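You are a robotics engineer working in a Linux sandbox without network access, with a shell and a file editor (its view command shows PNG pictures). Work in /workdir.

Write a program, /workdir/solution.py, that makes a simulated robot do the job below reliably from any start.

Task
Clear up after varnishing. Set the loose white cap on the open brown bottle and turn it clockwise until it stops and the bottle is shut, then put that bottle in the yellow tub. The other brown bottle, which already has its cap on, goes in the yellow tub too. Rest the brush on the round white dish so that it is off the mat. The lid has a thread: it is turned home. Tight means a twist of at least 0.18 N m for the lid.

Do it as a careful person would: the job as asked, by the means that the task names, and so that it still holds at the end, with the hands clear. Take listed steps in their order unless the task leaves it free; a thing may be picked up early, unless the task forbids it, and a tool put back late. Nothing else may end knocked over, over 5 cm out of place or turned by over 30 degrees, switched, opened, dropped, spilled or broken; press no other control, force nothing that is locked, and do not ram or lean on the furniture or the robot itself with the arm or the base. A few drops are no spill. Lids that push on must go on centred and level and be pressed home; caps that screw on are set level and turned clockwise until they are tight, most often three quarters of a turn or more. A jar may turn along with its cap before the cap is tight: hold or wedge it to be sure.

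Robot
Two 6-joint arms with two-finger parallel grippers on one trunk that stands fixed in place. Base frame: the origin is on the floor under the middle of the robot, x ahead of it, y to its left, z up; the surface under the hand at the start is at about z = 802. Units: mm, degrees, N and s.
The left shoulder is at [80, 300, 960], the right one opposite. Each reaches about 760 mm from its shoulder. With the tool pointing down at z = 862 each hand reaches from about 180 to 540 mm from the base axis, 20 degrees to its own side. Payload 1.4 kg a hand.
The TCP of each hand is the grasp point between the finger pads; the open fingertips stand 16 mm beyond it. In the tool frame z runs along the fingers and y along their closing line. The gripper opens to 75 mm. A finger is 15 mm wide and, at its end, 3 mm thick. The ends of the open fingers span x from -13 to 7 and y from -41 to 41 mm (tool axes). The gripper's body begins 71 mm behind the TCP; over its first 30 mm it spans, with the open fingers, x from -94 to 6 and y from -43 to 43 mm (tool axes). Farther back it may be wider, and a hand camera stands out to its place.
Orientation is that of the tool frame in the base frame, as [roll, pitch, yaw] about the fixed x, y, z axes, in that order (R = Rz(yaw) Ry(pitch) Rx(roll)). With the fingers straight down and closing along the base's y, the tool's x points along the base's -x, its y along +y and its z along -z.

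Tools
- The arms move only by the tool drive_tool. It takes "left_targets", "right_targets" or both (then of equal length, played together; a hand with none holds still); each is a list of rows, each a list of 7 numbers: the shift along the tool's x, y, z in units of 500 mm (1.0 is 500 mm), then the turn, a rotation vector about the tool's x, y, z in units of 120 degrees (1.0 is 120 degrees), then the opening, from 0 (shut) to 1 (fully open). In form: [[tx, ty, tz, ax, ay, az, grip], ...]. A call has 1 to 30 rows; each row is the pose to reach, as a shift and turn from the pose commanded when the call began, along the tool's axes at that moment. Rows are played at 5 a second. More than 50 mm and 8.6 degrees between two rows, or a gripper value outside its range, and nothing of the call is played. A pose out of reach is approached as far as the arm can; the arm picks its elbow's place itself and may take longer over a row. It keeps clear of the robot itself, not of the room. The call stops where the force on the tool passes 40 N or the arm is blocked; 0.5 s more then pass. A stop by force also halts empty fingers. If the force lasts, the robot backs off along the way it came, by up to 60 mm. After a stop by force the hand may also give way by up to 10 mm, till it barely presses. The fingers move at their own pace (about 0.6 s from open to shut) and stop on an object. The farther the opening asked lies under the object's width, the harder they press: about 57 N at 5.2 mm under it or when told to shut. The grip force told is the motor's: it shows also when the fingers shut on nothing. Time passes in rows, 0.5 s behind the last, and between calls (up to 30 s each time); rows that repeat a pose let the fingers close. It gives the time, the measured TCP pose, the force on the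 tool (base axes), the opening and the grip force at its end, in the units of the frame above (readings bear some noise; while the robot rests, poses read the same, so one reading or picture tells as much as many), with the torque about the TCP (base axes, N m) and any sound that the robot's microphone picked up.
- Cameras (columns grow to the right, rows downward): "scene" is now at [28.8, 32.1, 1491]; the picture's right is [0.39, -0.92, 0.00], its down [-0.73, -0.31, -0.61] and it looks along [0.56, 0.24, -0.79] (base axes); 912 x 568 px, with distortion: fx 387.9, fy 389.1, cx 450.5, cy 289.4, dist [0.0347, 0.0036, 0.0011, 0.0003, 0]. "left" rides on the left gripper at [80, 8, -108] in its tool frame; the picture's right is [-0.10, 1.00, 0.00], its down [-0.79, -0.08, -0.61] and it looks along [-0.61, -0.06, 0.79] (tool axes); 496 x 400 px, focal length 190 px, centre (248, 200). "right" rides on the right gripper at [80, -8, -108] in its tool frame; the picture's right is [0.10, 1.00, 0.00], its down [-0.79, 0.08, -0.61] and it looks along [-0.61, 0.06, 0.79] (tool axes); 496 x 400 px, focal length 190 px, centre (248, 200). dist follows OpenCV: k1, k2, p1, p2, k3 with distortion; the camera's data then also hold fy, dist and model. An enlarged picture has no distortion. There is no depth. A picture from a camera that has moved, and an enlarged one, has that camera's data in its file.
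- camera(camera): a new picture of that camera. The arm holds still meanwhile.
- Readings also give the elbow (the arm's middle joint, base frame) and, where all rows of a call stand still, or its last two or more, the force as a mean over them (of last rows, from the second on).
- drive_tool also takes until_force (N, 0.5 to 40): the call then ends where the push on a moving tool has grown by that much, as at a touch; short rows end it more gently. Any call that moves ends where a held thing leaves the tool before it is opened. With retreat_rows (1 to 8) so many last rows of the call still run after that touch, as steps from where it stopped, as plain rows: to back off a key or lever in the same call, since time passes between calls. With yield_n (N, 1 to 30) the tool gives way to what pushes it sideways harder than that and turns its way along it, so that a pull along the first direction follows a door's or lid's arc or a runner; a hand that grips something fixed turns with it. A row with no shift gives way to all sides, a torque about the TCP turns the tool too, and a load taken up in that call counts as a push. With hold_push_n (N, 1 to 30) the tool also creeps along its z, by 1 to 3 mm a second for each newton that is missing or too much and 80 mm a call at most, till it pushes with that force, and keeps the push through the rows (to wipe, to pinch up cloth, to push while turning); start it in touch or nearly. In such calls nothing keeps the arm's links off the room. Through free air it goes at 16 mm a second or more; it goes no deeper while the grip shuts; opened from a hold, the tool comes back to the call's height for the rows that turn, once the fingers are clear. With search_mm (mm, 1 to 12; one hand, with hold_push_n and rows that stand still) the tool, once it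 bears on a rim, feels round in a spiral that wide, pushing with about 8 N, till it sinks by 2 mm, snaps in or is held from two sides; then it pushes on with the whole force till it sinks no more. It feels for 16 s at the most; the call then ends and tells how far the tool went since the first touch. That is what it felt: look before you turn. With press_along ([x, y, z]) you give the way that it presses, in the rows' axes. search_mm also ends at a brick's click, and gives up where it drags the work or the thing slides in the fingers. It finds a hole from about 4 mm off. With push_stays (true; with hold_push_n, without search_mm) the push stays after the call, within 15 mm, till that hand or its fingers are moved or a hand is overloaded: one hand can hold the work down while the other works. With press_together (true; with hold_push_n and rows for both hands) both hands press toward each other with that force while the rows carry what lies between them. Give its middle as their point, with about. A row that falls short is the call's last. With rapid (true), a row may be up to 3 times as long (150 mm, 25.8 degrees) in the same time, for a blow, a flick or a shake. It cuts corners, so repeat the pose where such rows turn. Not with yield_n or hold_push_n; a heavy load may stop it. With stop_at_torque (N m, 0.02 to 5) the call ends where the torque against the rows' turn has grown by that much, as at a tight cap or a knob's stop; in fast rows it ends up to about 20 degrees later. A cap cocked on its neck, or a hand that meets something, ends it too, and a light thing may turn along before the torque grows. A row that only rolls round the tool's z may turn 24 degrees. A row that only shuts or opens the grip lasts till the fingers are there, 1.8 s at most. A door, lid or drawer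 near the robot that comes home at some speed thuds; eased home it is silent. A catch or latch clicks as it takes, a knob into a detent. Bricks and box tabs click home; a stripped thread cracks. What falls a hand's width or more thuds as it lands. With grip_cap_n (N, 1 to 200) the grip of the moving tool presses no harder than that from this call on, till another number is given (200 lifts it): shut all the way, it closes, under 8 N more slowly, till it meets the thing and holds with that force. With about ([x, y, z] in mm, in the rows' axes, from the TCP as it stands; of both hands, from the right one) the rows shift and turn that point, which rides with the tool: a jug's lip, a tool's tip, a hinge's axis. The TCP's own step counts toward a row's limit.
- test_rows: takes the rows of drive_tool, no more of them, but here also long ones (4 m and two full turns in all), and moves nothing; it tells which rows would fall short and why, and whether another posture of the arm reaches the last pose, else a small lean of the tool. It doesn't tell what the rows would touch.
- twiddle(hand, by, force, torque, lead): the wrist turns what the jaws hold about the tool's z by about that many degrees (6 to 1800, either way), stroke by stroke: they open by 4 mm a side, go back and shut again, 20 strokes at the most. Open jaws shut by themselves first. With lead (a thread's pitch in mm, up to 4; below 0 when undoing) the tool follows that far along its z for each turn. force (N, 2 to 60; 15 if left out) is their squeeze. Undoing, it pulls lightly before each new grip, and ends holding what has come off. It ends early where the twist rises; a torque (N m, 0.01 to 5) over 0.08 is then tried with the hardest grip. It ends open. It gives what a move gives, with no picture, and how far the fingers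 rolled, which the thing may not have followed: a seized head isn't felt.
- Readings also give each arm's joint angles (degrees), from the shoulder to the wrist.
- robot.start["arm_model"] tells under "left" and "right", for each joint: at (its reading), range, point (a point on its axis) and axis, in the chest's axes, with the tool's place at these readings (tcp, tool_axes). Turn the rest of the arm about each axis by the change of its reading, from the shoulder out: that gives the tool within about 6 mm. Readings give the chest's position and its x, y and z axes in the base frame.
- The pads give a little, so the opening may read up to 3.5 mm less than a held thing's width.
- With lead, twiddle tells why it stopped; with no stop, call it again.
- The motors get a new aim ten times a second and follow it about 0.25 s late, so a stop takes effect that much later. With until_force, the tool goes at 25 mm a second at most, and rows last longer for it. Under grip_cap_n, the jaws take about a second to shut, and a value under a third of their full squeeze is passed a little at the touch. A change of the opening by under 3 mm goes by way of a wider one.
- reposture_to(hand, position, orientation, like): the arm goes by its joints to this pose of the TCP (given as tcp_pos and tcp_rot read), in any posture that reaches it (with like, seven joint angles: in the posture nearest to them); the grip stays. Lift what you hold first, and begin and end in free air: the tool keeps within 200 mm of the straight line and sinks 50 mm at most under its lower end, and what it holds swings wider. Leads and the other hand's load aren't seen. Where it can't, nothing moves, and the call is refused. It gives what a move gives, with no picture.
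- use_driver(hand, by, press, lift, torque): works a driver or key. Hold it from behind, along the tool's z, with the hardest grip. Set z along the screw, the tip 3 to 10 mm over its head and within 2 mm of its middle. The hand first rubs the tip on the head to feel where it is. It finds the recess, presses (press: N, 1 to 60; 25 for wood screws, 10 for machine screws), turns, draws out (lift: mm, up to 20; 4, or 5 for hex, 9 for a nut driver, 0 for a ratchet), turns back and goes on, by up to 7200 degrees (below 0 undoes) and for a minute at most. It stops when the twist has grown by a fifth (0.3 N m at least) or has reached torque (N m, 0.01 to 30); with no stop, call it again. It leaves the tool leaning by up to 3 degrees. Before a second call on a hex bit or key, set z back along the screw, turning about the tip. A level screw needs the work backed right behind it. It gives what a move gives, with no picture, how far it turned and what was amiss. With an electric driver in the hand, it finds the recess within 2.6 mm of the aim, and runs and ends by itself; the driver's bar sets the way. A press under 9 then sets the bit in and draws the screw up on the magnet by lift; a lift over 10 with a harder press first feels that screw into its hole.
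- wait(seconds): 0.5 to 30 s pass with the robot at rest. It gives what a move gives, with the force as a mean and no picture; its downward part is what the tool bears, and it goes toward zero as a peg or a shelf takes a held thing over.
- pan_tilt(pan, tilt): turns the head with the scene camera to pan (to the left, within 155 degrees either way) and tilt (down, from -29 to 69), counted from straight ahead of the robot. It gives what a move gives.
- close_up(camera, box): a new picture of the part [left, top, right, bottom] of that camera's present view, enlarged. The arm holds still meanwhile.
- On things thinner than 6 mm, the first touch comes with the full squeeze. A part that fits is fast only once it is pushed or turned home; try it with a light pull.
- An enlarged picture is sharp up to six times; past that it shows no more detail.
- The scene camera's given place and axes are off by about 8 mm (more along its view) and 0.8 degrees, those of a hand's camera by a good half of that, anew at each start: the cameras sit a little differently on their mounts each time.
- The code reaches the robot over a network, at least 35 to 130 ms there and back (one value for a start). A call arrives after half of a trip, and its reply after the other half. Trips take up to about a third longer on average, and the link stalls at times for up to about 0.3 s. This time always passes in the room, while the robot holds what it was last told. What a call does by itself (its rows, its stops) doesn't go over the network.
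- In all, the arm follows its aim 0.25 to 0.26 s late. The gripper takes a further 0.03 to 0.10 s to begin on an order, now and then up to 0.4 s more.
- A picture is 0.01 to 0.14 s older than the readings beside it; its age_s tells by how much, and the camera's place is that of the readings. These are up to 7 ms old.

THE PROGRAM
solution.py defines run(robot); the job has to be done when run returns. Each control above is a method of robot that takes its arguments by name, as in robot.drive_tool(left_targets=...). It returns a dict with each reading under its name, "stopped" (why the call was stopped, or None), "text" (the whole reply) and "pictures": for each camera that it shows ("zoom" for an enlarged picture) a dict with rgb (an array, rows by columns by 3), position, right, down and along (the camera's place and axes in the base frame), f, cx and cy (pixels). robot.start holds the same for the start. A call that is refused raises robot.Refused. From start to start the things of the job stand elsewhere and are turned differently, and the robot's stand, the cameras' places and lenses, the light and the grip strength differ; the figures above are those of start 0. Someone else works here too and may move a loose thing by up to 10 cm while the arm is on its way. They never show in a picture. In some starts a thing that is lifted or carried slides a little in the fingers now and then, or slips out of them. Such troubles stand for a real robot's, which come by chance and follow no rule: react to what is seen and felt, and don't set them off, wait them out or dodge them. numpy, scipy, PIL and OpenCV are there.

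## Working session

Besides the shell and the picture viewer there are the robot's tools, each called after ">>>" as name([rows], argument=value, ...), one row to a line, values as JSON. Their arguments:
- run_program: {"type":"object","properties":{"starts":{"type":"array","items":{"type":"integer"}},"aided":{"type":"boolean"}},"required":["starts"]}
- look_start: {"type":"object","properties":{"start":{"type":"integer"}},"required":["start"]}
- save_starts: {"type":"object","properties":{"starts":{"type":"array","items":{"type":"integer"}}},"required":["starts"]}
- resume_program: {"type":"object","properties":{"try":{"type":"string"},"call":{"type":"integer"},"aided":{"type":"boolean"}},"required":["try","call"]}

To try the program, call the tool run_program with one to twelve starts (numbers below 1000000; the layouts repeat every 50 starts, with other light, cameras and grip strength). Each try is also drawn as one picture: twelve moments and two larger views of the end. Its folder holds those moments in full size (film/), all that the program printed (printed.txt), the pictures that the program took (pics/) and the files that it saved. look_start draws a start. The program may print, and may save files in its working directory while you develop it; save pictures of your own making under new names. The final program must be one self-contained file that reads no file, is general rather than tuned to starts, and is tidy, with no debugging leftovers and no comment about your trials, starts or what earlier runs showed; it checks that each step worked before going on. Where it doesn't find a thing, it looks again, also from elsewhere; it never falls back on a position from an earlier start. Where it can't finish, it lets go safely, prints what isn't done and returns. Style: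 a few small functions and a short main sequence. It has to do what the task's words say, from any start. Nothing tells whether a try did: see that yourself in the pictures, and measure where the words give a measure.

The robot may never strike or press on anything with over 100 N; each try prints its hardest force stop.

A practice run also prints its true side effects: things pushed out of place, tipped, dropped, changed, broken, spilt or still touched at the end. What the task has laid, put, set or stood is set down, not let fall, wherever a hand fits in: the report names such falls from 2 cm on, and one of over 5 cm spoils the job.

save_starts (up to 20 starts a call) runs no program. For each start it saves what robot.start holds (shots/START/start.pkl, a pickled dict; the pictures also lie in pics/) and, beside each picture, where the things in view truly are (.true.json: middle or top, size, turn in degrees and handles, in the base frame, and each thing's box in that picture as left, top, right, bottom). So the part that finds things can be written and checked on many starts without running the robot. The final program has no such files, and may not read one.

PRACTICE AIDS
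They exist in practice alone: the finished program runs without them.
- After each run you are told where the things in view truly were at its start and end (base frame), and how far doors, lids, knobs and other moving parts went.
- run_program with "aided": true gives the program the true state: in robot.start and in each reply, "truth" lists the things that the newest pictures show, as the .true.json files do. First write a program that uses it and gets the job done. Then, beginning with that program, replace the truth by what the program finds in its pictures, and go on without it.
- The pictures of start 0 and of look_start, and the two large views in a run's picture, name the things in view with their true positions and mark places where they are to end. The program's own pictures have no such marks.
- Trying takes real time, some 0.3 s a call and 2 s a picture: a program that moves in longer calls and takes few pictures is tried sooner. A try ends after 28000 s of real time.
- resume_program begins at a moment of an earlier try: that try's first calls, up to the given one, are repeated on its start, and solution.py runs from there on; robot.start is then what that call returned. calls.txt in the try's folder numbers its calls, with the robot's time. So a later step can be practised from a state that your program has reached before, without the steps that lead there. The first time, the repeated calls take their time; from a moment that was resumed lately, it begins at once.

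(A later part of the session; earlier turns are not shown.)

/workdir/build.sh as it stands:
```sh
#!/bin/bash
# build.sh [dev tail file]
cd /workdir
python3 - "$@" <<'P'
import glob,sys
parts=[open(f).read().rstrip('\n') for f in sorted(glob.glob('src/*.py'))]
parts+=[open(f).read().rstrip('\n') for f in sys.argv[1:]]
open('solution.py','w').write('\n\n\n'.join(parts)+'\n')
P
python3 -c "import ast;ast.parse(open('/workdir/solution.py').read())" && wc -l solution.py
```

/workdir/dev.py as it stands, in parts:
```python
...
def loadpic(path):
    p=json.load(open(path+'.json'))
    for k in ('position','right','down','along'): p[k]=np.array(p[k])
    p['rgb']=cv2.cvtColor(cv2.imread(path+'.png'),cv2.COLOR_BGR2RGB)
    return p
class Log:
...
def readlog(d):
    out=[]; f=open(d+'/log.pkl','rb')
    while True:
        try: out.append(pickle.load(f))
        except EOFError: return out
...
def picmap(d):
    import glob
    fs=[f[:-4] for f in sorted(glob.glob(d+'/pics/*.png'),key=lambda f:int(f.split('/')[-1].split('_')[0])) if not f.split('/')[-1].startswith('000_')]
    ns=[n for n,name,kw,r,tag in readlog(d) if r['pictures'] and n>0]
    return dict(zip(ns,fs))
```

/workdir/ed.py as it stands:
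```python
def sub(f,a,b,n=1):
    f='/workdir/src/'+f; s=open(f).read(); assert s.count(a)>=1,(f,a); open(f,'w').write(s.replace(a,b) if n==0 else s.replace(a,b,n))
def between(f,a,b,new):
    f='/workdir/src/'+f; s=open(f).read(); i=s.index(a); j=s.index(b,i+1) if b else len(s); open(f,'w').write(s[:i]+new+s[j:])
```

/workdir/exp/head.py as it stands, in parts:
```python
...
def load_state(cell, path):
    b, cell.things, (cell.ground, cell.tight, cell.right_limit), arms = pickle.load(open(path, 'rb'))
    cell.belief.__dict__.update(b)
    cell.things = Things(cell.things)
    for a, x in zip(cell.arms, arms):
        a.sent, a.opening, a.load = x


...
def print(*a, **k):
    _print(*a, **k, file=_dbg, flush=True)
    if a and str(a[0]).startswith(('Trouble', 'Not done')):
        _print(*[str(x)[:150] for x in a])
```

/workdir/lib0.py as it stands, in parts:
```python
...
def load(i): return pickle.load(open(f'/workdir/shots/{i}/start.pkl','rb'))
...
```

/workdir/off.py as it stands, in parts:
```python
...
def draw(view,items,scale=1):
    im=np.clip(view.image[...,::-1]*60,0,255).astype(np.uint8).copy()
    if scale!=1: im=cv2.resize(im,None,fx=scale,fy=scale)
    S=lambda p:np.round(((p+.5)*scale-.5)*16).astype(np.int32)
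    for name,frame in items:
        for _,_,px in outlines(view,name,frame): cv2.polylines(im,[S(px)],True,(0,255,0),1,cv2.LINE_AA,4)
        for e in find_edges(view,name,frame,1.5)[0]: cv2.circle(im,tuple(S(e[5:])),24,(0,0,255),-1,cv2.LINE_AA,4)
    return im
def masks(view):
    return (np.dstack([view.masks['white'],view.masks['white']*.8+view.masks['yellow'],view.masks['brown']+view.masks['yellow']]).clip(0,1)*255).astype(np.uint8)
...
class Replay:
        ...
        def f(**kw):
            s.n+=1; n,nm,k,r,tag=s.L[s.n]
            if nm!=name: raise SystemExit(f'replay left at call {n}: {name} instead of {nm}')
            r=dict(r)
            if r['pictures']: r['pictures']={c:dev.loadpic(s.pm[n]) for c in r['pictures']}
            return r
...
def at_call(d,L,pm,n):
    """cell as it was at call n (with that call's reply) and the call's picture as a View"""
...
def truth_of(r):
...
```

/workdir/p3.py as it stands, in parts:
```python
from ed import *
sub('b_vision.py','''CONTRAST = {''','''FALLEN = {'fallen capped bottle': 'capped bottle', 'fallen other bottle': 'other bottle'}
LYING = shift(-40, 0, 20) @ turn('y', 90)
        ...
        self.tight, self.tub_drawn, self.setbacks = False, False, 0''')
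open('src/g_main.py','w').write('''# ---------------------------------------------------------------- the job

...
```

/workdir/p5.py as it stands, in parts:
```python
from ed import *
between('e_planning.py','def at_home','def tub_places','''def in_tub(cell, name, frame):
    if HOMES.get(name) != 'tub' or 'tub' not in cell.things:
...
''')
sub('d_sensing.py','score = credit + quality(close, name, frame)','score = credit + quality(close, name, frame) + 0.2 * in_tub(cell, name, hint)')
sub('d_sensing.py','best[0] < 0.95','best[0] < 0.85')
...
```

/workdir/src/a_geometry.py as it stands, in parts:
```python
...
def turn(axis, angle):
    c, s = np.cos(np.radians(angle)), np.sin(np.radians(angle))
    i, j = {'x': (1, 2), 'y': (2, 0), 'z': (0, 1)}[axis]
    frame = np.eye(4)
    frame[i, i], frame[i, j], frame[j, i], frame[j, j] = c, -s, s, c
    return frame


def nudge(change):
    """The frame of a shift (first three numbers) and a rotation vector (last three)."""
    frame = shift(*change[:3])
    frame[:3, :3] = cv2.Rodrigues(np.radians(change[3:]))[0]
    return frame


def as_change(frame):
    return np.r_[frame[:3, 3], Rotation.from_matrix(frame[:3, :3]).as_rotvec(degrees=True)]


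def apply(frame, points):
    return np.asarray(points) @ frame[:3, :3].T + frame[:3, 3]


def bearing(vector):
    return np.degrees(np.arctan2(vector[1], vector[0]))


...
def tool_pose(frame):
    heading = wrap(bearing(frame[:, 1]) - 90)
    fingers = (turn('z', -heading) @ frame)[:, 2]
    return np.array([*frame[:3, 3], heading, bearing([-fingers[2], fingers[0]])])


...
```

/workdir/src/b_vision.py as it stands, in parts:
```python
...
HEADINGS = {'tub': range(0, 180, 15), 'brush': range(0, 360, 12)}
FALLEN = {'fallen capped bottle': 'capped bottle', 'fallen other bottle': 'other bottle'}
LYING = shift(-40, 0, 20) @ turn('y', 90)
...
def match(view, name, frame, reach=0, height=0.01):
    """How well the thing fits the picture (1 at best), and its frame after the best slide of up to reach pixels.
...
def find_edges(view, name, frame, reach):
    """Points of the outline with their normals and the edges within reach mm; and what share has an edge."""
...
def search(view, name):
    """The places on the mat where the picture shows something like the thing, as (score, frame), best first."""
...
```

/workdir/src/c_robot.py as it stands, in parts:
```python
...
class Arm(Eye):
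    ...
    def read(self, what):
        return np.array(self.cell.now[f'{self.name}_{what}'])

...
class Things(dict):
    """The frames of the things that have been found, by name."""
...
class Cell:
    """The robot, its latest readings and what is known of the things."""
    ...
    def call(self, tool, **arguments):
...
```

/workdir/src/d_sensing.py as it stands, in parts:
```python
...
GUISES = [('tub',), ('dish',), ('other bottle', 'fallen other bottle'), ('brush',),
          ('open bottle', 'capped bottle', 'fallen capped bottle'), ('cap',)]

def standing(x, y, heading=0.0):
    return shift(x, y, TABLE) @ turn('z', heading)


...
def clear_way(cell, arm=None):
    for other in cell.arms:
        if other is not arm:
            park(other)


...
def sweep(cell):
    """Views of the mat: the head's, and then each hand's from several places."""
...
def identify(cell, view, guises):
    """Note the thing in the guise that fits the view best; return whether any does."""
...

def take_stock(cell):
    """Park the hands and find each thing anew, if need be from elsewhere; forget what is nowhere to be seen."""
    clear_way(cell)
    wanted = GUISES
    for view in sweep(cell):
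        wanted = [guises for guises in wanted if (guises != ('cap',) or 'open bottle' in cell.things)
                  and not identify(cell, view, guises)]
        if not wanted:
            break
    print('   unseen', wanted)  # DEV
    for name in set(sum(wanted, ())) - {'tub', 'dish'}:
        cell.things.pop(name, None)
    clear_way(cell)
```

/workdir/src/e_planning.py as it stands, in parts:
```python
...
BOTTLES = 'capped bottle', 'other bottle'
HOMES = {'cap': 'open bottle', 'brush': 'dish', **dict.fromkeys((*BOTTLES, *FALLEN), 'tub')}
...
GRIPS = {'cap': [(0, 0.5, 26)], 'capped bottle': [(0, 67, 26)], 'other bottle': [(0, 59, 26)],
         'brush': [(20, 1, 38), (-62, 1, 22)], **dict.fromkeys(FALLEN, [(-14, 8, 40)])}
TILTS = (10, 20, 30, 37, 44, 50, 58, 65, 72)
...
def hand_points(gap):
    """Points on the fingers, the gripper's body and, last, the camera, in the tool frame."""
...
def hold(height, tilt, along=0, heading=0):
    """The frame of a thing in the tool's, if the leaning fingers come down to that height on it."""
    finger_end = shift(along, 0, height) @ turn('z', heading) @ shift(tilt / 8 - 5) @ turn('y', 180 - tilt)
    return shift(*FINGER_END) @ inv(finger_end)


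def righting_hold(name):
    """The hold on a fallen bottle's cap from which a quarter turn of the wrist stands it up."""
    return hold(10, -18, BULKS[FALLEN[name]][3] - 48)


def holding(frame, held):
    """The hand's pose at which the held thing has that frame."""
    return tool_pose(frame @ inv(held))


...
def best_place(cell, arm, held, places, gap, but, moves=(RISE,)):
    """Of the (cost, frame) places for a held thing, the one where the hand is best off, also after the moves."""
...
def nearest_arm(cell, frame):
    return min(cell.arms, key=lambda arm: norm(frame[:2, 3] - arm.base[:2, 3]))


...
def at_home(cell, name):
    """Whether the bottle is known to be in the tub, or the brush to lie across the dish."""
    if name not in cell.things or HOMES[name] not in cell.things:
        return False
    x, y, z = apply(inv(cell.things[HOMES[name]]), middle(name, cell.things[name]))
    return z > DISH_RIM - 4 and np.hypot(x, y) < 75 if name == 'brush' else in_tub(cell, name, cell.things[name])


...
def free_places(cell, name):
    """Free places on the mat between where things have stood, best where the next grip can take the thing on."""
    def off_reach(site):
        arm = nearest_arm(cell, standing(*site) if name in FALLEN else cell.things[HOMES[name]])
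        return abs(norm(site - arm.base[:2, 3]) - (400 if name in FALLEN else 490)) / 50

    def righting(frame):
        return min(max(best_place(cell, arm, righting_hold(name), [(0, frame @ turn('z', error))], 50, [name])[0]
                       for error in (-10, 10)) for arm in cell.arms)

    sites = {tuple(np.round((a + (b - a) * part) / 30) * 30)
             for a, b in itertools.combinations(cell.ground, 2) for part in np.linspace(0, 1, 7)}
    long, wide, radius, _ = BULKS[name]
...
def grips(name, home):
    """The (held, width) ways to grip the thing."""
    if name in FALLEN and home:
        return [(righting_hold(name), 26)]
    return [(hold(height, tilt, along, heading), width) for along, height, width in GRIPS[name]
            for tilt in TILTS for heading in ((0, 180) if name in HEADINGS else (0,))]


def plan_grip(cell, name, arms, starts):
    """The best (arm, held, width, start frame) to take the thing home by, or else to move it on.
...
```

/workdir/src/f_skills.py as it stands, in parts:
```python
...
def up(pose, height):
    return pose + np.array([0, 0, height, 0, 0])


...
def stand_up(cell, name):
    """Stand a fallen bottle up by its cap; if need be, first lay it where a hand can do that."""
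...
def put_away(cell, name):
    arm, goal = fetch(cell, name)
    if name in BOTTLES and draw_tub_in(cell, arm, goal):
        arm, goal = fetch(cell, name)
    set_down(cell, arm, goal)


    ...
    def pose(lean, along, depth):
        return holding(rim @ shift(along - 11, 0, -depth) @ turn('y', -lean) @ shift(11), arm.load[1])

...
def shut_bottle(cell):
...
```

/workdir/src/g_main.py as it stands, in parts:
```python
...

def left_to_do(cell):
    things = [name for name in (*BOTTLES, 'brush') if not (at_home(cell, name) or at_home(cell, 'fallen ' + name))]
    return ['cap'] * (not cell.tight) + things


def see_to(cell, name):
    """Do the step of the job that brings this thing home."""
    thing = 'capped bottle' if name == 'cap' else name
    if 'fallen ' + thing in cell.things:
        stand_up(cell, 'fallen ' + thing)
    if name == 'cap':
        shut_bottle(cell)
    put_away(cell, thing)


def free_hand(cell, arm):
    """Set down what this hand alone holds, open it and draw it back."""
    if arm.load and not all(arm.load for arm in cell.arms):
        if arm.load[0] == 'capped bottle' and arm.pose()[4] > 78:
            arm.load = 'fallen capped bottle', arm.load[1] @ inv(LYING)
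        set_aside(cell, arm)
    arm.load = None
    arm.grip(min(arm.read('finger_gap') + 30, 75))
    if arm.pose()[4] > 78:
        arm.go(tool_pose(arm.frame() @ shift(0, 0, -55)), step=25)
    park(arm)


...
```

View /workdir/runs/037_start109/film.png

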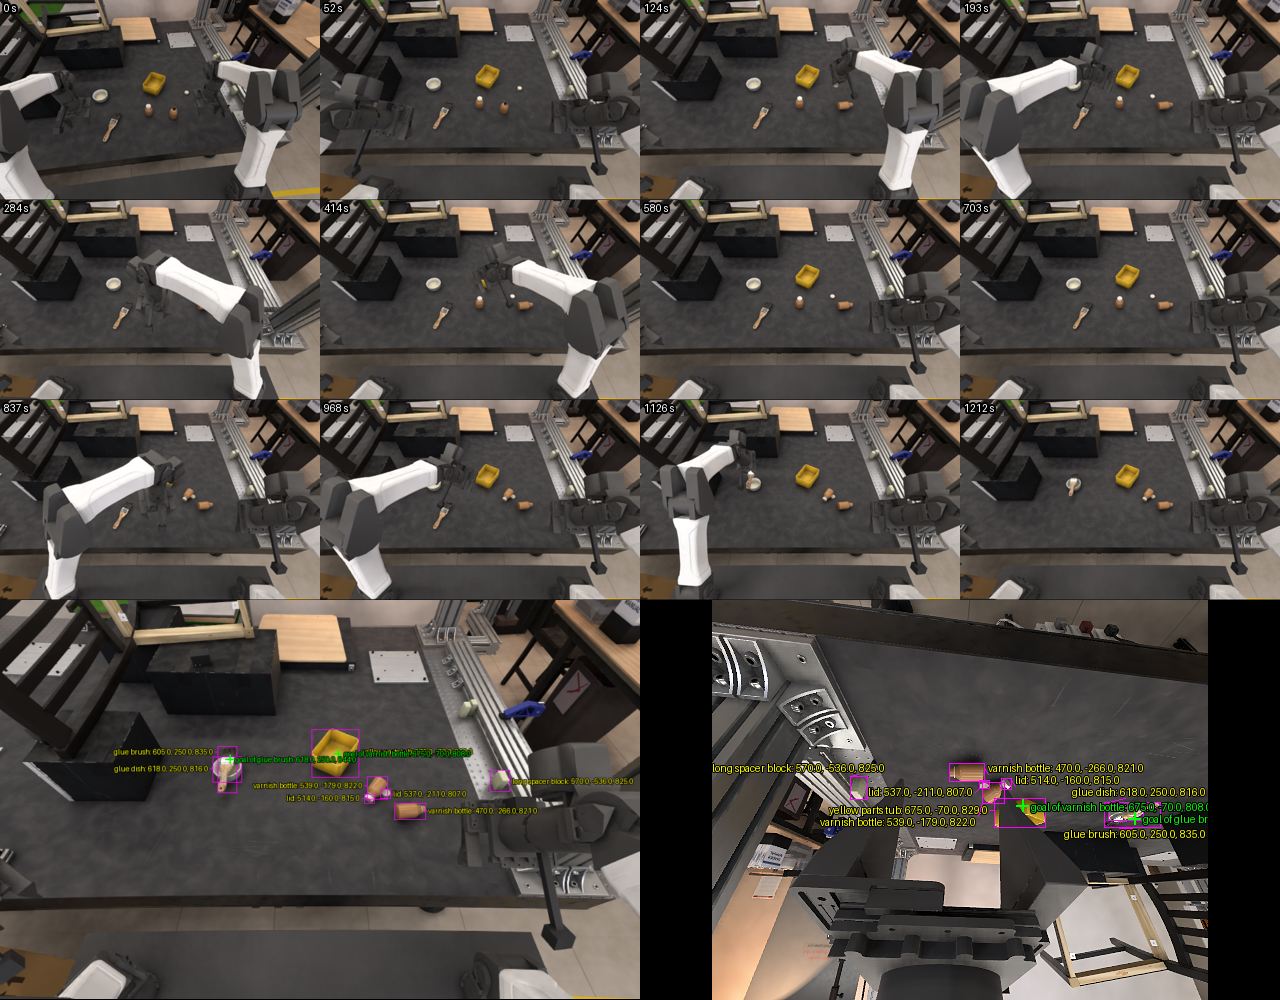

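```bash
cd /workdir && cat > t65.py <<'E'
exec(open('off.py').read())
d=sys.argv[1]; L=dev.readlog(d)
for i in range(int(sys.argv[2]),int(sys.argv[3])):
    n,name,kw,r,_=L[i]; tag=L[i+1][4]
    T=truth_of(r)
    s=next((s for s in ('right','left') if s+'_targets' in kw),'right')
    fr,ld=tag['arms'][s]
    pts=apply(fr,hand_points(50))
    print(n,name,s,len(kw.get(s+'_targets',[])),f"t{r.get('clock',0):.1f}",tool_pose(fr).round(0),'low',pts[:,2].min().round(),'camlow',pts[-24:,2].min().round(),'F',r.get(s+'_wrist_force'),'gap',r.get(s+'_finger_gap'),{k:(T[k]['centre'],T[k]['tilt']) for k in sys.argv[4:] if k in T}, r.get('stopped') or '',[l for l in r['text'].split('\n') if 'sound' in l or 'heard' in l])
E
python3 t65.py runs/037_start109 46 55 open; python3 t65.py runs/030_start35 47 53 open;  python3 t65.py runs/037_start109 470 484 shut; ls runs/037_start109/film
```

```text
46 close_up right 0 t0.0 [ 236. -300. 1010.    0.   25.] low 993.0 camlow 1060.0 F None gap None {'open': ([445.0, -148.0, 839.0], 0)}  []
47 close_up right 0 t0.0 [ 236. -300. 1010.    0.   25.] low 993.0 camlow 1060.0 F None gap None {'open': ([445.0, -148.0, 839.0], 0)}  []
48 drive_tool right 2 t89.4 [ 236. -300. 1010.    0.   25.] low 992.0 camlow 1060.0 F [-0.7, 1.2, 1.2] gap 49.8 {'open': ([445.0, -148.0, 839.0], 0)}  []
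49 drive_tool right 16 t93.2 [ 403. -174.  959.   18.   27.] low 941.0 camlow 1004.0 F [-2.1, -1.3, -1.0] gap 49.8 {'open': ([445.0, -148.0, 839.0], 0)}  []
50 drive_tool right 16 t97.0 [ 591. -262.  911.   -0.   29.] low 893.0 camlow 951.0 F [-3.8, -0.1, -1.4] gap 49.8 {'open': ([470.0, -266.0, 821.0], 90)}  []
51 camera right 0 t0.0 [ 591. -262.  911.   -0.   29.] low 893.0 camlow 951.0 F None gap None {'open': ([470.0, -266.0, 821.0], 90)}  []
52 close_up right 0 t0.0 [ 591. -262.  911.   -0.   29.] low 893.0 camlow 951.0 F None gap None {'open': ([470.0, -266.0, 821.0], 90)}  []
53 drive_tool right 9 t99.8 [ 593. -265.  839.   -0.   30.] low 821.0 camlow 877.0 F [0.8, 0.7, 1.9] gap 49.8 {'open': ([470.0, -266.0, 821.0], 90)}  []
54 camera right 0 t0.0 [ 593. -265.  839.   -0.   30.] low 821.0 camlow 877.0 F None gap None {'open': ([470.0, -266.0, 821.0], 90)}  []
47 close_up right 0 t0.0 [ 237. -299. 1010.    0.   25.] low 992.0 camlow 1060.0 F None gap None {'open': ([420.0, -146.0, 839.0], 0)}  []
48 close_up right 0 t0.0 [ 237. -299. 1010.    0.   25.] low 992.0 camlow 1060.0 F None gap None {'open': ([420.0, -146.0, 839.0], 0)}  []
49 close_up right 0 t0.0 [ 237. -299. 1010.    0.   25.] low 992.0 camlow 1060.0 F None gap None {'open': ([420.0, -146.0, 839.0], 0)}  []
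50 drive_tool right 2 t89.8 [ 237. -299. 1010.   -0.   25.] low 992.0 camlow 1060.0 F [-0.4, 1.0, 0.3] gap 50.1 {'open': ([420.0, -146.0, 839.0], 0)}  []
51 drive_tool right 24 t95.2 [ 397. -210.  915.   75.   30.] low 897.0 camlow 954.0 F [-3.0, 1.1, -0.6] gap 50.1 {'open': ([482.0, -95.0, 839.0], 0)}  []
52 camera right 0 t0.0 [ 397. -210.  915.   75.   30.] low 897.0 camlow 954.0 F None gap None {'open': ([482.0, -95.0, 839.0], 0)}  []
470 camera right 0 t0.0 [472. -29. 940.  60.  64.] low 898.0 camlow 898.0 F None gap None {'shut': ([479.0, -20.0, 835.0], 0)}  []
471 close_up right 0 t0.0 [472. -29. 940.  60.  64.] low 898.0 camlow 898.0 F None gap None {'shut': ([479.0, -20.0, 835.0], 0)}  []
472 close_up right 0 t0.0 [472. -29. 940.  60.  64.] low 898.0 camlow 898.0 F None gap None {'shut': ([479.0, -20.0, 835.0], 0)}  []
473 close_up right 0 t0.0 [472. -29. 940.  60.  64.] low 898.0 camlow 898.0 F None gap None {'shut': ([479.0, -20.0, 835.0], 0)}  []
474 drive_tool right 7 t774.6 [472. -28. 893.  60.  65.] low 849.0 camlow 849.0 F [0.4, 0.8, 4.0] gap 50.0 {'shut': ([479.0, -20.0, 835.0], 0)}  []
475 camera right 0 t0.0 [472. -28. 893.  60.  65.] low 849.0 camlow 849.0 F None gap None {'shut': ([479.0, -20.0, 835.0], 0)}  []
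476 close_up right 0 t0.0 [472. -28. 893.  60.  65.] low 849.0 camlow 849.0 F None gap None {'shut': ([479.0, -20.0, 835.0], 0)}  []
477 drive_tool right 6 t776.8 [473. -23. 871.  60.  65.] low 828.0 camlow 828.0 F [0.8, -0.8, 1.9] gap 50.0 {'shut': ([479.0, -20.0, 835.0], 0)}  []
478 drive_tool right 1 t777.6 [475. -23. 874.  60.  65.] low 830.0 camlow 830.0 F [-0.2, -0.2, -0.6] gap 50.0 {'shut': ([479.0, -20.0, 835.0], 0)}  []
479 drive_tool right 3 t778.9 [475. -23. 874.  60.  65.] low 830.0 camlow 830.0 F [2.2, 0.9, -1.4] gap 50.0 {'shut': ([479.0, -20.0, 835.0], 0)}  []
480 drive_tool right 2 t780.1 [475. -23. 874.  60.  65.] low 829.0 camlow 829.0 F [-0.8, -0.8, -1.0] gap 24.4 {'shut': ([480.0, -20.0, 836.0], 2)}  []
481 drive_tool right 11 t783.1 [475. -25. 969.  60.  65.] low 925.0 camlow 925.0 F [0.0, 0.0, -0.2] gap 0.0 {'shut': ([539.0, -179.0, 822.0], 103)} stopped in row 11 (right hand): the held thing left the tool; the commanded pose is now the measured one ['heard: thud']
482 drive_tool right 2 t784.4 [476. -25. 969.  60.  65.] low 925.0 camlow 925.0 F [0.7, 1.0, -0.3] gap 30.0 {'shut': ([539.0, -179.0, 822.0], 103)}  []
483 drive_tool right 25 t790.0 [ 239. -301. 1011.   -1.   25.] low 994.0 camlow 1061.0 F [0.6, 2.3, -0.6] gap 30.0 {'shut': ([539.0, -179.0, 822.0], 103)}  []
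00_0s.png
01_52s.png
02_124s.png
03_193s.png
04_284s.png
05_414s.png
06_580s.png
07_703s.png
08_837s.png
09_968s.png
10_1126s.png
11_1212s.png
```

```bash
cd /workdir && cat > exp/e_replay.py <<'E'
def run(robot):
    L = dev.readlog('/workdir/runs/037_start109')
    robot = dev.Log(robot)
    cell = Cell(robot)
    load_state(cell, '/workdir/runs/037_start109/stock0.pkl')
    arm = cell.arms[0]
    rows = np.array(L[50][2]['right_targets'])
    frames = [np.eye(4)] + [nudge(r[:6] * np.repeat([500, 120], 3)) for r in rows]
    for a, b in zip(frames, frames[1:]):
        r = cell.call('drive_tool', right_targets=[[*(as_change(inv(a) @ b) / np.repeat([500, 120], 3)).tolist(), rows[0][6]]])
        print(r['clock'], arm.pose(), [(t['centre'], t['tilt'], t['yaw']) for t in r['truth'] if t['name'] == 'varnish bottle' and t['size'][2] > 70], [l for l in r['text'].split('\n') if 'heard' in l])
E
./build.sh exp/head.py exp/e_replay.py; sed -n 48,54p runs/037_start109/calls.txt | cut -c1-100
```

```text
1602 solution.py
48 89.4 s drive_tool
49 93.2 s drive_tool
50 97.0 s drive_tool
51 97.1 s camera
52 97.3 s close_up
53 99.8 s drive_tool
54 99.9 s camera
```

>>> resume_program(try="037_start109", call=49, aided=true)

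```text
start 109: the program ran to its end; ended at 106 s after 16 calls; force stops 0; side effects: none; picture: runs/038_start109/film.png
truly, at the start (base frame, mm): varnish bottle middle [445.0, -148.0, 839.0], turned -42.0 degrees; yellow parts tub middle [673.0, -70.0, 829.0], turned 149.0 degrees; varnish bottle middle [479.0, -20.0, 835.0], turned -90.0 degrees; glue brush middle [419.0, 175.0, 808.0], turned -21.0 degrees; glue dish middle [618.0, 250.0, 816.0], turned 22.0 degrees; lid middle [599.0, -260.0, 807.0], turned -90.0 degrees; lid middle [479.0, -20.0, 867.0], turned -90.0 degrees; long spacer block middle [570.0, -536.0, 825.0], turned -90.0 degrees; taped riser block middle [602.0, 562.0, 881.0], turned -90.0 degrees; short stop block middle [585.0, 638.0, 980.0], turned -110.0 degrees
truly, at the end (base frame, mm): varnish bottle middle [470.0, -266.0, 821.0], turned 8.0 degrees; yellow parts tub middle [673.0, -70.0, 829.0], turned 149.0 degrees; varnish bottle middle [479.0, -20.0, 835.0], turned -90.0 degrees; glue brush middle [419.0, 175.0, 808.0], turned -21.0 degrees; glue dish middle [618.0, 250.0, 816.0], turned 22.0 degrees; lid middle [599.0, -260.0, 807.0], turned -90.0 degrees; lid middle [479.0, -20.0, 867.0], turned -90.0 degrees; short spacer block middle [882.0, -527.0, 825.0], turned -90.0 degrees; short spacer block middle [895.0, -553.0, 825.0], turned -90.0 degrees
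```

```bash
cd /workdir && cat runs/038_start109/dbg.txt | cut -c1-170
```

```text
94.1 [ 403.09 -174.25  958.51   18.1    27.05] [([445.0, -148.0, 839.0], 0, -42.0)] []
94.9 [ 407.01 -172.21  956.11   18.     27.04] [([445.0, -148.0, 839.0], 0, -42.0)] []
95.7 [ 416.34 -169.05  952.92   17.7    27.52] [([445.0, -148.0, 839.0], 0, -42.0)] []
96.5 [ 433.84 -162.18  949.36   17.7    27.6 ] [([445.0, -148.0, 839.0], 0, -42.0)] []
97.3 [ 456.45 -153.95  942.04   17.4    27.86] [([452.0, -173.0, 841.0], 8, -45.0)] []
98.1 [ 486.55 -143.41  935.96   17.15   28.81] [([470.0, -266.0, 821.0], 90, 7.0)] []
98.9 [ 518.72 -131.26  928.88   17.05   29.26] [([470.0, -266.0, 821.0], 90, 8.0)] []
99.7 [ 551.96 -118.63  917.32   16.25   29.69] [([470.0, -266.0, 821.0], 90, 8.0)] []
100.5 [ 567.2  -142.1   913.84   13.2    29.88] [([470.0, -266.0, 821.0], 90, 8.0)] []
101.3 [ 579.06 -174.61  916.38    9.2    30.17] [([470.0, -266.0, 821.0], 90, 8.0)] []
102.1 [ 586.56 -205.14  916.08    5.8    30.07] [([470.0, -266.0, 821.0], 90, 8.0)] []
103.0 [ 590.13 -228.54  915.59    3.3    29.97] [([470.0, -266.0, 821.0], 90, 8.0)] []
103.8 [ 592.88 -246.7   916.48    1.4    29.97] [([470.0, -266.0, 821.0], 90, 8.0)] []
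104.5 [ 593.39 -256.27  916.58    0.25   29.97] [([470.0, -266.0, 821.0], 90, 8.0)] []
105.4 [ 593.25 -260.61  915.6    -0.25   29.87] [([470.0, -266.0, 821.0], 90, 8.0)] []
106.2 [ 593.13 -261.79  915.6    -0.35   29.87] [([470.0, -266.0, 821.0], 90, 8.0)] []
```

```bash
cd /workdir && python3 t65.py runs/037_start109 56 76 cap | grep drive | cut -c1-200; grep -n "no hand" -B12 runs/037_start109/dbg.txt | grep -v "^[0-9]*-\(left\|right_\|chest\|head\)" | head -30 | cut -c1-150; python3 - <<'E'
import dev
L=dev.readlog('/workdir/runs/037_start109')
last=None
for n,name,kw,r,tag in L:
    c=[(t['centre'],t['tilt']) for t in r.get('truth',[]) if t['name']=='lid' and t['centre'][1]<-100]
    if c and c!=last and n>66: print(n,c,[l for l in r['text'].split('\n') if 'heard' in l])
    last=c or last
E
```

```text
56 drive_tool right 6 t101.9 [ 593. -263.  816.    0.   30.] low 799.0 camlow 855.0 F [-0.2, -1.1, 2.9] gap 49.8 {'cap': ([599.0, -260.0, 807.0], 0)}  []
57 drive_tool right 4 t103.3 [ 593. -263.  817.    0.   30.] low 800.0 camlow 856.0 F [-0.4, 0.1, 0.2] gap 49.8 {'cap': ([599.0, -260.0, 807.0], 0)}  []
58 drive_tool right 2 t104.5 [ 593. -263.  817.    0.   30.] low 800.0 camlow 856.0 F [-0.2, 0.0, -0.1] gap 24.6 {'cap': ([599.0, -261.0, 807.0], 0)}  []
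59 drive_tool right 11 t107.3 [ 593. -264.  915.    0.   30.] low 897.0 camlow 954.0 F [-0.3, 0.0, -2.1] gap 24.6 {'cap': ([598.0, -261.0, 904.0], 0)}  []
60 drive_tool right 18 t111.6 [ 441. -154.  918.   60.   30.] low 900.0 camlow 957.0 F [5.2, 1.3, 0.6] gap 24.6 {'cap': ([446.0, -154.0, 906.0], 1)}  []
63 drive_tool right 19 t116.4 [ 237. -299. 1011.   -0.   25.] low 994.0 camlow 1061.0 F [0.1, 1.4, -1.0] gap 24.6 {'cap': ([241.0, -298.0, 1001.0], 5)}  []
66 drive_tool left 2 t117.9 [ 158.  445. 1007.   55.   25.] low 989.0 camlow 1056.0 F [-0.2, 0.0, -0.5] gap 74.9 {'cap': ([241.0, -298.0, 1001.0], 5)}  []
67 drive_tool right 25 t123.9 [ 535. -211.  917.   15.   30.] low 900.0 camlow 956.0 F [-8.4, -1.1, -2.2] gap 24.6 {'cap': ([540.0, -207.0, 907.0], 1)}  []
68 drive_tool right 11 t126.7 [ 535. -211.  834.   15.   30.] low 816.0 camlow 873.0 F [-3.4, -0.7, 1.8] gap 24.6 {'cap': ([540.0, -209.0, 823.0], 0)}  []
69 drive_tool right 5 t128.3 [ 535. -211.  822.   15.   30.] low 805.0 camlow 862.0 F [-0.5, -0.5, 1.4] gap 24.6 {'cap': ([540.0, -209.0, 812.0], 0)}  []
70 drive_tool right 1 t129.2 [ 535. -212.  823.   15.   30.] low 805.0 camlow 862.0 F [-0.2, 1.1, 0.0] gap 24.6 {'cap': ([540.0, -209.0, 812.0], 0)}  []
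71 drive_tool right 8 t131.4 [ 533. -212.  817.   15.   29.] low 800.0 camlow 858.0 F [-2.0, -0.3, 2.7] gap 24.6 {'cap': ([538.0, -209.0, 807.0], 1)}  []
72 drive_tool right 2 t132.6 [ 532. -212.  817.   15.   29.] low 799.0 camlow 859.0 F [-3.5, 0.1, 1.0] gap 39.6 {'cap': ([538.0, -209.0, 807.0], 0)}  []
73 drive_tool right 11 t135.4 [ 532. -213.  912.   15.   29.] low 895.0 camlow 955.0 F [-3.9, 0.0, -3.6] gap 39.6 {'cap': ([538.0, -209.0, 807.0], 0)}  []
74 drive_tool right 2 t136.6 [ 532. -212.  914.   15.   29.] low 896.0 camlow 956.0 F [0.1, 0.0, -2.7] gap 69.4 {'cap': ([538.0, -209.0, 807.0], 0)}  []
75 drive_tool right 25 t142.2 [ 239. -301. 1010.   -0.   25.] low 993.0 camlow 1060.0 F [0.6, 1.9, 0.7] gap 69.4 {'cap': ([538.0, -209.0, 807.0], 0)}  []
520-      scene fallen capped bottle credit 0 score 0.33 z -2.6 [ 464.41 -243.78]
521-      right fallen capped bottle credit 0 score 0.24 z -2.5 [ 464.85 -242.86]
522-      right capped bottle credit 0 score 0.22 z -11.2 [250.27  67.44]
523-      right fallen capped bottle credit 0 score 0.26 z -2.3 [ 461.25 -229.7 ]
524-      right fallen capped bottle credit 0 score 0.38 z -2.0 [ 467.88 -242.1 ]
525-      left open bottle credit 0 score 0.10 z 4.8 [ 463.07 -252.74]
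526-      left capped bottle credit 0 score 0.19 z -3.2 [ 463.06 -252.15]
527-      left fallen capped bottle credit 0 score 0.35 z -5.5 [ 471.38 -268.67]
528-      left fallen capped bottle credit 0 score 0.35 z 0.7 [ 467.89 -246.13]
529-      left capped bottle credit 0 score 0.14 z -12.2 [ 466.72 -249.96]
530-   unseen [('open bottle', 'capped bottle', 'fallen capped bottle')]
531-STATE stock11 after call 521
532:Trouble: no hand can get at the fallen other bottle
--
564-      right open bottle credit 0 score 0.16 z 3.6 [239.22  39.42]
565-      right fallen capped bottle credit 0 score 0.13 z -1.7 [220.16  65.94]
566-      right fallen capped bottle credit 0 score 0.32 z -2.4 [ 462.03 -234.83]
567-      right fallen capped bottle credit 0 score 0.38 z -0.6 [ 467.95 -241.98]
568-      left fallen capped bottle credit 0 score 0.16 z -6.9 [ 471.55 -285.54]
569-      left open bottle credit 0 score 0.11 z 2.5 [ 462.72 -251.35]
570-      left capped bottle credit 0 score 0.20 z -4.0 [ 462.65 -250.91]
571-      left fallen capped bottle credit 0 score 0.17 z 1.3 [ 475.83 -264.59]
572-      left fallen capped bottle credit 0 score 0.38 z 0.5 [ 467.39 -245.48]
573-      left capped bottle credit 0 score 0.11 z -4.7 [ 464.   -229.07]
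574-   unseen [('open bottle', 'capped bottle', 'fallen capped bottle')]
575-STATE stock12 after call 560
576:Trouble: no hand can get at the fallen other bottle
--
608-      right open bottle credit 0 score 0.17 z 4.4 [242.47  35.83]
609-      right fallen capped bottle credit 0 score 0.14 z -2.5 [222.56  63.7 ]
67 [([540.0, -207.0, 907.0], 1)] []
68 [([540.0, -209.0, 823.0], 0)] []
69 [([540.0, -209.0, 812.0], 0)] []
71 [([538.0, -209.0, 807.0], 1)] []
72 [([538.0, -209.0, 807.0], 0)] []
481 [([514.0, -160.0, 815.0], 103), ([537.0, -211.0, 807.0], 0)] ['heard: thud']
```

```bash
cd /workdir && cp -r src src_037 && python3 - <<'E'
from ed import *
sub('b_vision.py',"FALLEN = {'fallen capped bottle': 'capped bottle', 'fallen other bottle': 'other bottle'}",
 "FALLEN = {'fallen ' + name: name for name in ('open bottle', 'capped bottle', 'other bottle')}")
sub('d_sensing.py',"('open bottle', 'capped bottle', 'fallen capped bottle'), ('cap',)]","('open bottle', 'capped bottle', 'fallen open bottle', 'fallen capped bottle'), ('cap',)]")
between('d_sensing.py','def take_stock(',None,'''def take_stock(cell):
    """Park the hands and find anew each thing that they don't hold; forget what is nowhere to be seen."""
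    def sought(guises):
        return guises != ('cap',) or 'open bottle' in cell.things or 'fallen open bottle' in cell.things

    clear_way(cell)
    wanted = [guises for guises in GUISES if not any(arm.load and arm.load[0] in guises for arm in cell.arms)]
    for view in sweep(cell):
        wanted = [guises for guises in wanted if sought(guises) and not identify(cell, view, guises)]
        if not wanted:
            break
    print('   unseen', wanted)  # DEV
    for name in set(sum(wanted, ())) - {'tub', 'dish'}:
        cell.things.pop(name, None)
    clear_way(cell)
''')
sub('e_planning.py',"""         'brush': [(20, 1, 38), (-62, 1, 22)], **dict""","""         'open bottle': [(0, 66, 23)], 'brush': [(20, 1, 38), (-62, 1, 22)], **dict""")
between('e_planning.py','def righting_hold(','def holding(','''def righting_grip(name):
    """The (held, width) grip on a fallen bottle's top from which a quarter turn of the wrist stands it up."""
    _, height, width = GRIPS[FALLEN[name]][0]
    return hold(10, -18, height - 35), width


''')
sub('e_planning.py',"return [(righting_hold(name), 26)]","return [righting_grip(name)]")
between('e_planning.py','    def off_reach(site):','    sites = ','''    def off_reach(site):
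        arm = nearest_arm(cell, cell.things[HOMES[name]] if name in (*BOTTLES, 'cap', 'brush') else standing(*site))
        return abs(norm(site - arm.base[:2, 3]) - (490 if name in (*BOTTLES, 'cap', 'brush') else 400)) / 50

    def righting(frame):
        held, _ = righting_grip(name)
        return min(max(best_place(cell, arm, held, [(0, frame @ turn('z', error))], 50, [name])[0]
                       for error in (-10, 10)) for arm in cell.arms)

''')
between('g_main.py','def left_to_do(','def free_hand(','''def left_to_do(cell):
    """The things that are not yet as they should be, in the order in which to see to them."""
    fallen = [name for name in FALLEN if name in cell.things and not at_home(cell, name)]
    things = [name for name in (*BOTTLES, 'brush') if not (at_home(cell, name) or at_home(cell, 'fallen ' + name))]
    return fallen + ['cap'] * (not cell.tight) + things


def see_to(cell, name):
    if name in FALLEN:
        stand_up(cell, name)
    elif name == 'cap':
        shut_bottle(cell)
        put_away(cell, 'capped bottle')
    else:
        put_away(cell, name)


''')
sub('g_main.py','''            arm.load = 'fallen capped bottle', arm.load[1] @ inv(LYING)
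''','''            arm.load = 'fallen capped bottle', arm.load[1] @ inv(LYING)
        take_stock(cell)
''')
E
grep -n "righting_hold" src/*.py; sed -n '/^def free_places/,/^def grips/p' src/e_planning.py; cat exp/e_fall.py
```

```text
def free_places(cell, name):
    """Free places on the mat between where things have stood, best where the next grip can take the thing on."""
    def off_reach(site):
        arm = nearest_arm(cell, cell.things[HOMES[name]] if name in (*BOTTLES, 'cap', 'brush') else standing(*site))
        return abs(norm(site - arm.base[:2, 3]) - (490 if name in (*BOTTLES, 'cap', 'brush') else 400)) / 50

    def righting(frame):
        held, _ = righting_grip(name)
        return min(max(best_place(cell, arm, held, [(0, frame @ turn('z', error))], 50, [name])[0]
                       for error in (-10, 10)) for arm in cell.arms)

    sites = {tuple(np.round((a + (b - a) * part) / 30) * 30)
             for a, b in itertools.combinations(cell.ground, 2) for part in np.linspace(0, 1, 7)}
    long, wide, radius, _ = BULKS[name]
    places = []
    for cost, frame in turned([(off_reach(site), standing(*site)) for site in sorted(sites, key=off_reach)]):
        room = clearance(cell, apply(frame, np.linspace((-long, 0, 5), (long, 0, 5), 5)), [name]) - wide - radius
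        if room > 20 and len(places) < 400:
            places.append((cost + max(70 - room, 0) / 20 + (righting(frame) if name in FALLEN else 0), frame))
    return places


def goal_finder(cell, name, home):
    """A function that gives a grip's best (cost, frame) for the thing: at its home, or else on the mat."""
    moves, but = [RISE], [name]
    if not home:
        places = free_places(cell, name)
    elif name in FALLEN:
        places = [(cost, frame @ inv(LYING)) for cost, frame in free_places(cell, FALLEN[name])]
        moves = [LYING @ RISE @ inv(LYING)]
    else:
        places, but = home_places(cell, name), [name, HOMES[name]]
        moves += [turn('y', -LEAN), *FIRST_TURN[1::2]] * (name == 'cap')
    return lambda arm, held, width: best_place(cell, arm, held, places, width + 15, but, moves)


def grips(name, home):
def get_ready(cell):
    load_state(cell, '/workdir/runs/021_start11/stock1.pkl')
    arm = pick(cell, 'other bottle')
    pose = arm.pose()
    arm.go(pose + (-30, 20, -50, 0, -28), step=20)
    arm.load = None
    arm.grip(60)
    park(arm)
    cell.things['other bottle'] = standing(*pose[:2])
```

```bash
cd /workdir && python3 - <<'E'
from ed import *
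between('e_planning.py','    def off_reach(site):','    def righting','''    def off_reach(site):
        home = None if name in FALLEN else cell.things.get(HOMES.get(name))
        arm = nearest_arm(cell, standing(*site) if home is None else home)
        return abs(norm(site - arm.base[:2, 3]) - (400 if home is None else 490)) / 50

''')
E
cat > t66.py <<'E'
exec(open('off.py').read())
d='runs/037_start109'
L=dev.readlog(d); pm=dev.picmap(d)
for k in [k for k in pm if 76<=k<=114]:
    c,v=at_call(d,L,pm,k)
    out=[]
    for name in ('fallen open bottle','fallen capped bottle','fallen other bottle'):
        res=[(round(s,2),f[:2,3].round(),round(bearing(f[:,0]))) for s,f in search(v,name) if norm(f[:2,3]-(470,-266))<50]
        out.append(res[:1])
    if any(out): print(k,L[k][1],L[k][2]['camera'],out)
c,v=at_call(d,L,pm,114)
b,things,(c.ground,c.tight,c.right_limit),arms=pickle.load(open(d+'/stock1.pkl','rb'))
for h in range(0,360,45):
    c.things=Things(things); c.things['fallen open bottle']=standing(470,-266,h)
    t=time.time()
    try:
        arm,held,w,s=plan_grip(c,'fallen open bottle',c.arms,[(0,c.things['fallen open bottle'])]); print(h,arm.name,holding(s,held),w,round(time.time()-t,1))
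    except Trouble as e: print(h,e)
E
python3 t66.py
```

```text
76 camera scene [[(np.float64(0.53), array([ 468., -270.]), -83)], [(np.float64(0.24), array([ 464., -242.]), 96)], [(np.float64(0.29), array([ 464., -237.]), 96)]]
81 close_up scene [[(np.float64(0.5), array([ 467., -269.]), -83)], [(np.float64(0.29), array([ 464., -242.]), 97)], [(np.float64(0.21), array([ 464., -241.]), 97)]]
82 close_up scene [[(np.float64(0.52), array([ 467., -269.]), -83)], [(np.float64(0.28), array([ 464., -244.]), 97)], [(np.float64(0.25), array([ 463., -239.]), 97)]]
84 camera right [[(np.float64(0.57), array([ 468., -270.]), -82)], [(np.float64(0.29), array([ 465., -244.]), 97)], [(np.float64(0.3), array([ 465., -245.]), 97)]]
85 close_up right [[(np.float64(0.55), array([ 467., -269.]), -83)], [(np.float64(0.23), array([ 465., -250.]), 97)], [(np.float64(0.28), array([ 464., -245.]), 97)]]
87 camera right [[(np.float64(0.57), array([ 466., -269.]), -83)], [(np.float64(0.22), array([ 461., -230.]), 97)], [(np.float64(0.63), array([ 466., -269.]), -83)]]
91 close_up right [[(np.float64(0.58), array([ 466., -268.]), -83)], [(np.float64(0.54), array([ 466., -267.]), -83)], [(np.float64(0.62), array([ 466., -269.]), -83)]]
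93 camera right [[(np.float64(0.53), array([ 472., -271.]), -82)], [(np.float64(0.38), array([ 468., -242.]), 97)], [(np.float64(0.36), array([ 468., -241.]), 97)]]
94 close_up right [[(np.float64(0.45), array([ 471., -269.]), -83)], [(np.float64(0.38), array([ 467., -241.]), 97)], [(np.float64(0.32), array([ 467., -241.]), 97)]]
100 camera left [[(np.float64(0.14), array([ 452., -245.]), 107)], [(np.float64(0.05), array([ 459., -233.]), 75)], [(np.float64(0.19), array([ 464., -240.]), 98)]]
102 camera left [[(np.float64(0.51), array([ 465., -268.]), -83)], [(np.float64(0.19), array([ 480., -261.]), -51)], [(np.float64(0.22), array([ 474., -265.]), -64)]]
103 close_up left [[(np.float64(0.38), array([ 465., -268.]), -83)], [(np.float64(0.19), array([ 471., -267.]), -72)], [(np.float64(0.17), array([ 476., -264.]), -61)]]
104 close_up left [[(np.float64(0.31), array([ 464., -268.]), -83)], [(np.float64(0.21), array([ 466., -268.]), -80)], [(np.float64(0.15), array([ 452., -267.]), -107)]]
105 close_up left [[(np.float64(0.33), array([ 465., -268.]), -83)], [(np.float64(0.24), array([ 468., -268.]), -78)], [(np.float64(0.1), array([ 481., -259.]), -48)]]
106 close_up left [[(np.float64(0.35), array([ 465., -268.]), -83)], [(np.float64(0.2), array([ 470., -267.]), -73)], [(np.float64(0.14), array([ 479., -262.]), -54)]]
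108 camera left [[(np.float64(0.55), array([ 471., -274.]), -83)], [(np.float64(0.41), array([ 468., -246.]), 97)], [(np.float64(0.35), array([ 468., -246.]), 97)]]
109 close_up left [[(np.float64(0.51), array([ 471., -274.]), -83)], [(np.float64(0.37), array([ 467., -245.]), 97)], [(np.float64(0.3), array([ 467., -244.]), 97)]]
111 camera left [[(np.float64(0.27), array([ 467., -240.]), 99)], [(np.float64(0.03), array([ 494., -270.]), -45)], [(np.float64(0.16), array([ 485., -262.]), -54)]]
112 close_up left [[(np.float64(0.32), array([ 471., -268.]), -81)], [(np.float64(0.15), array([ 479., -267.]), -66)], [(np.float64(0.17), array([ 485., -261.]), -53)]]
0 right [ 455.87 -266.    825.89    0.     10.  ] 40 1.4
45 right [ 460.01 -275.99  825.89   45.     10.  ] 40 1.4
90 right [ 470.   -231.12  824.21   90.    -18.  ] 23 0.3
135 right [ 479.81 -275.81  825.89  -45.     10.  ] 40 1.4
180 right [ 483.87 -266.    825.89    0.     10.  ] 40 1.8
225 right [ 479.81 -256.19  825.89   45.     10.  ] 40 2.3
270 right [ 470.   -300.88  824.21  -90.    -18.  ] 23 0.5
315 right [ 460.01 -256.01  825.89  -45.     10.  ] 40 2.0
```

```bash
cd /workdir && cat > t67.py <<'E'
exec(open('off.py').read())
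d='runs/037_start109'
L=dev.readlog(d); pm=dev.picmap(d); ims=[]
for k in (81,85,94,109):
    c,v=at_call(d,L,pm,k); name='fallen open bottle'
    s,f=[(s,f) for s,f in search(v,name) if norm(f[:2,3]-(470,-266))<50][0]
    print(k,match(v,name,f)[0],find_edges(v,name,f,1.5)[1])
    raw=dev.loadpic(pm[k])['rgb'][...,::-1]
    ims.append(np.vstack([cv2.resize(i,(400,300)) for i in (raw,draw(v,[(name,f)]),masks(v))]))
cv2.imwrite('v/a.png',np.hstack(ims))
E
python3 t67.py
```

```text
81 0.9019554360814921 0.5
85 0.9084077482717032 0.55
94 0.8229397250052136 0.44715447154471544
109 0.8165473027428893 0.5121951219512195
```

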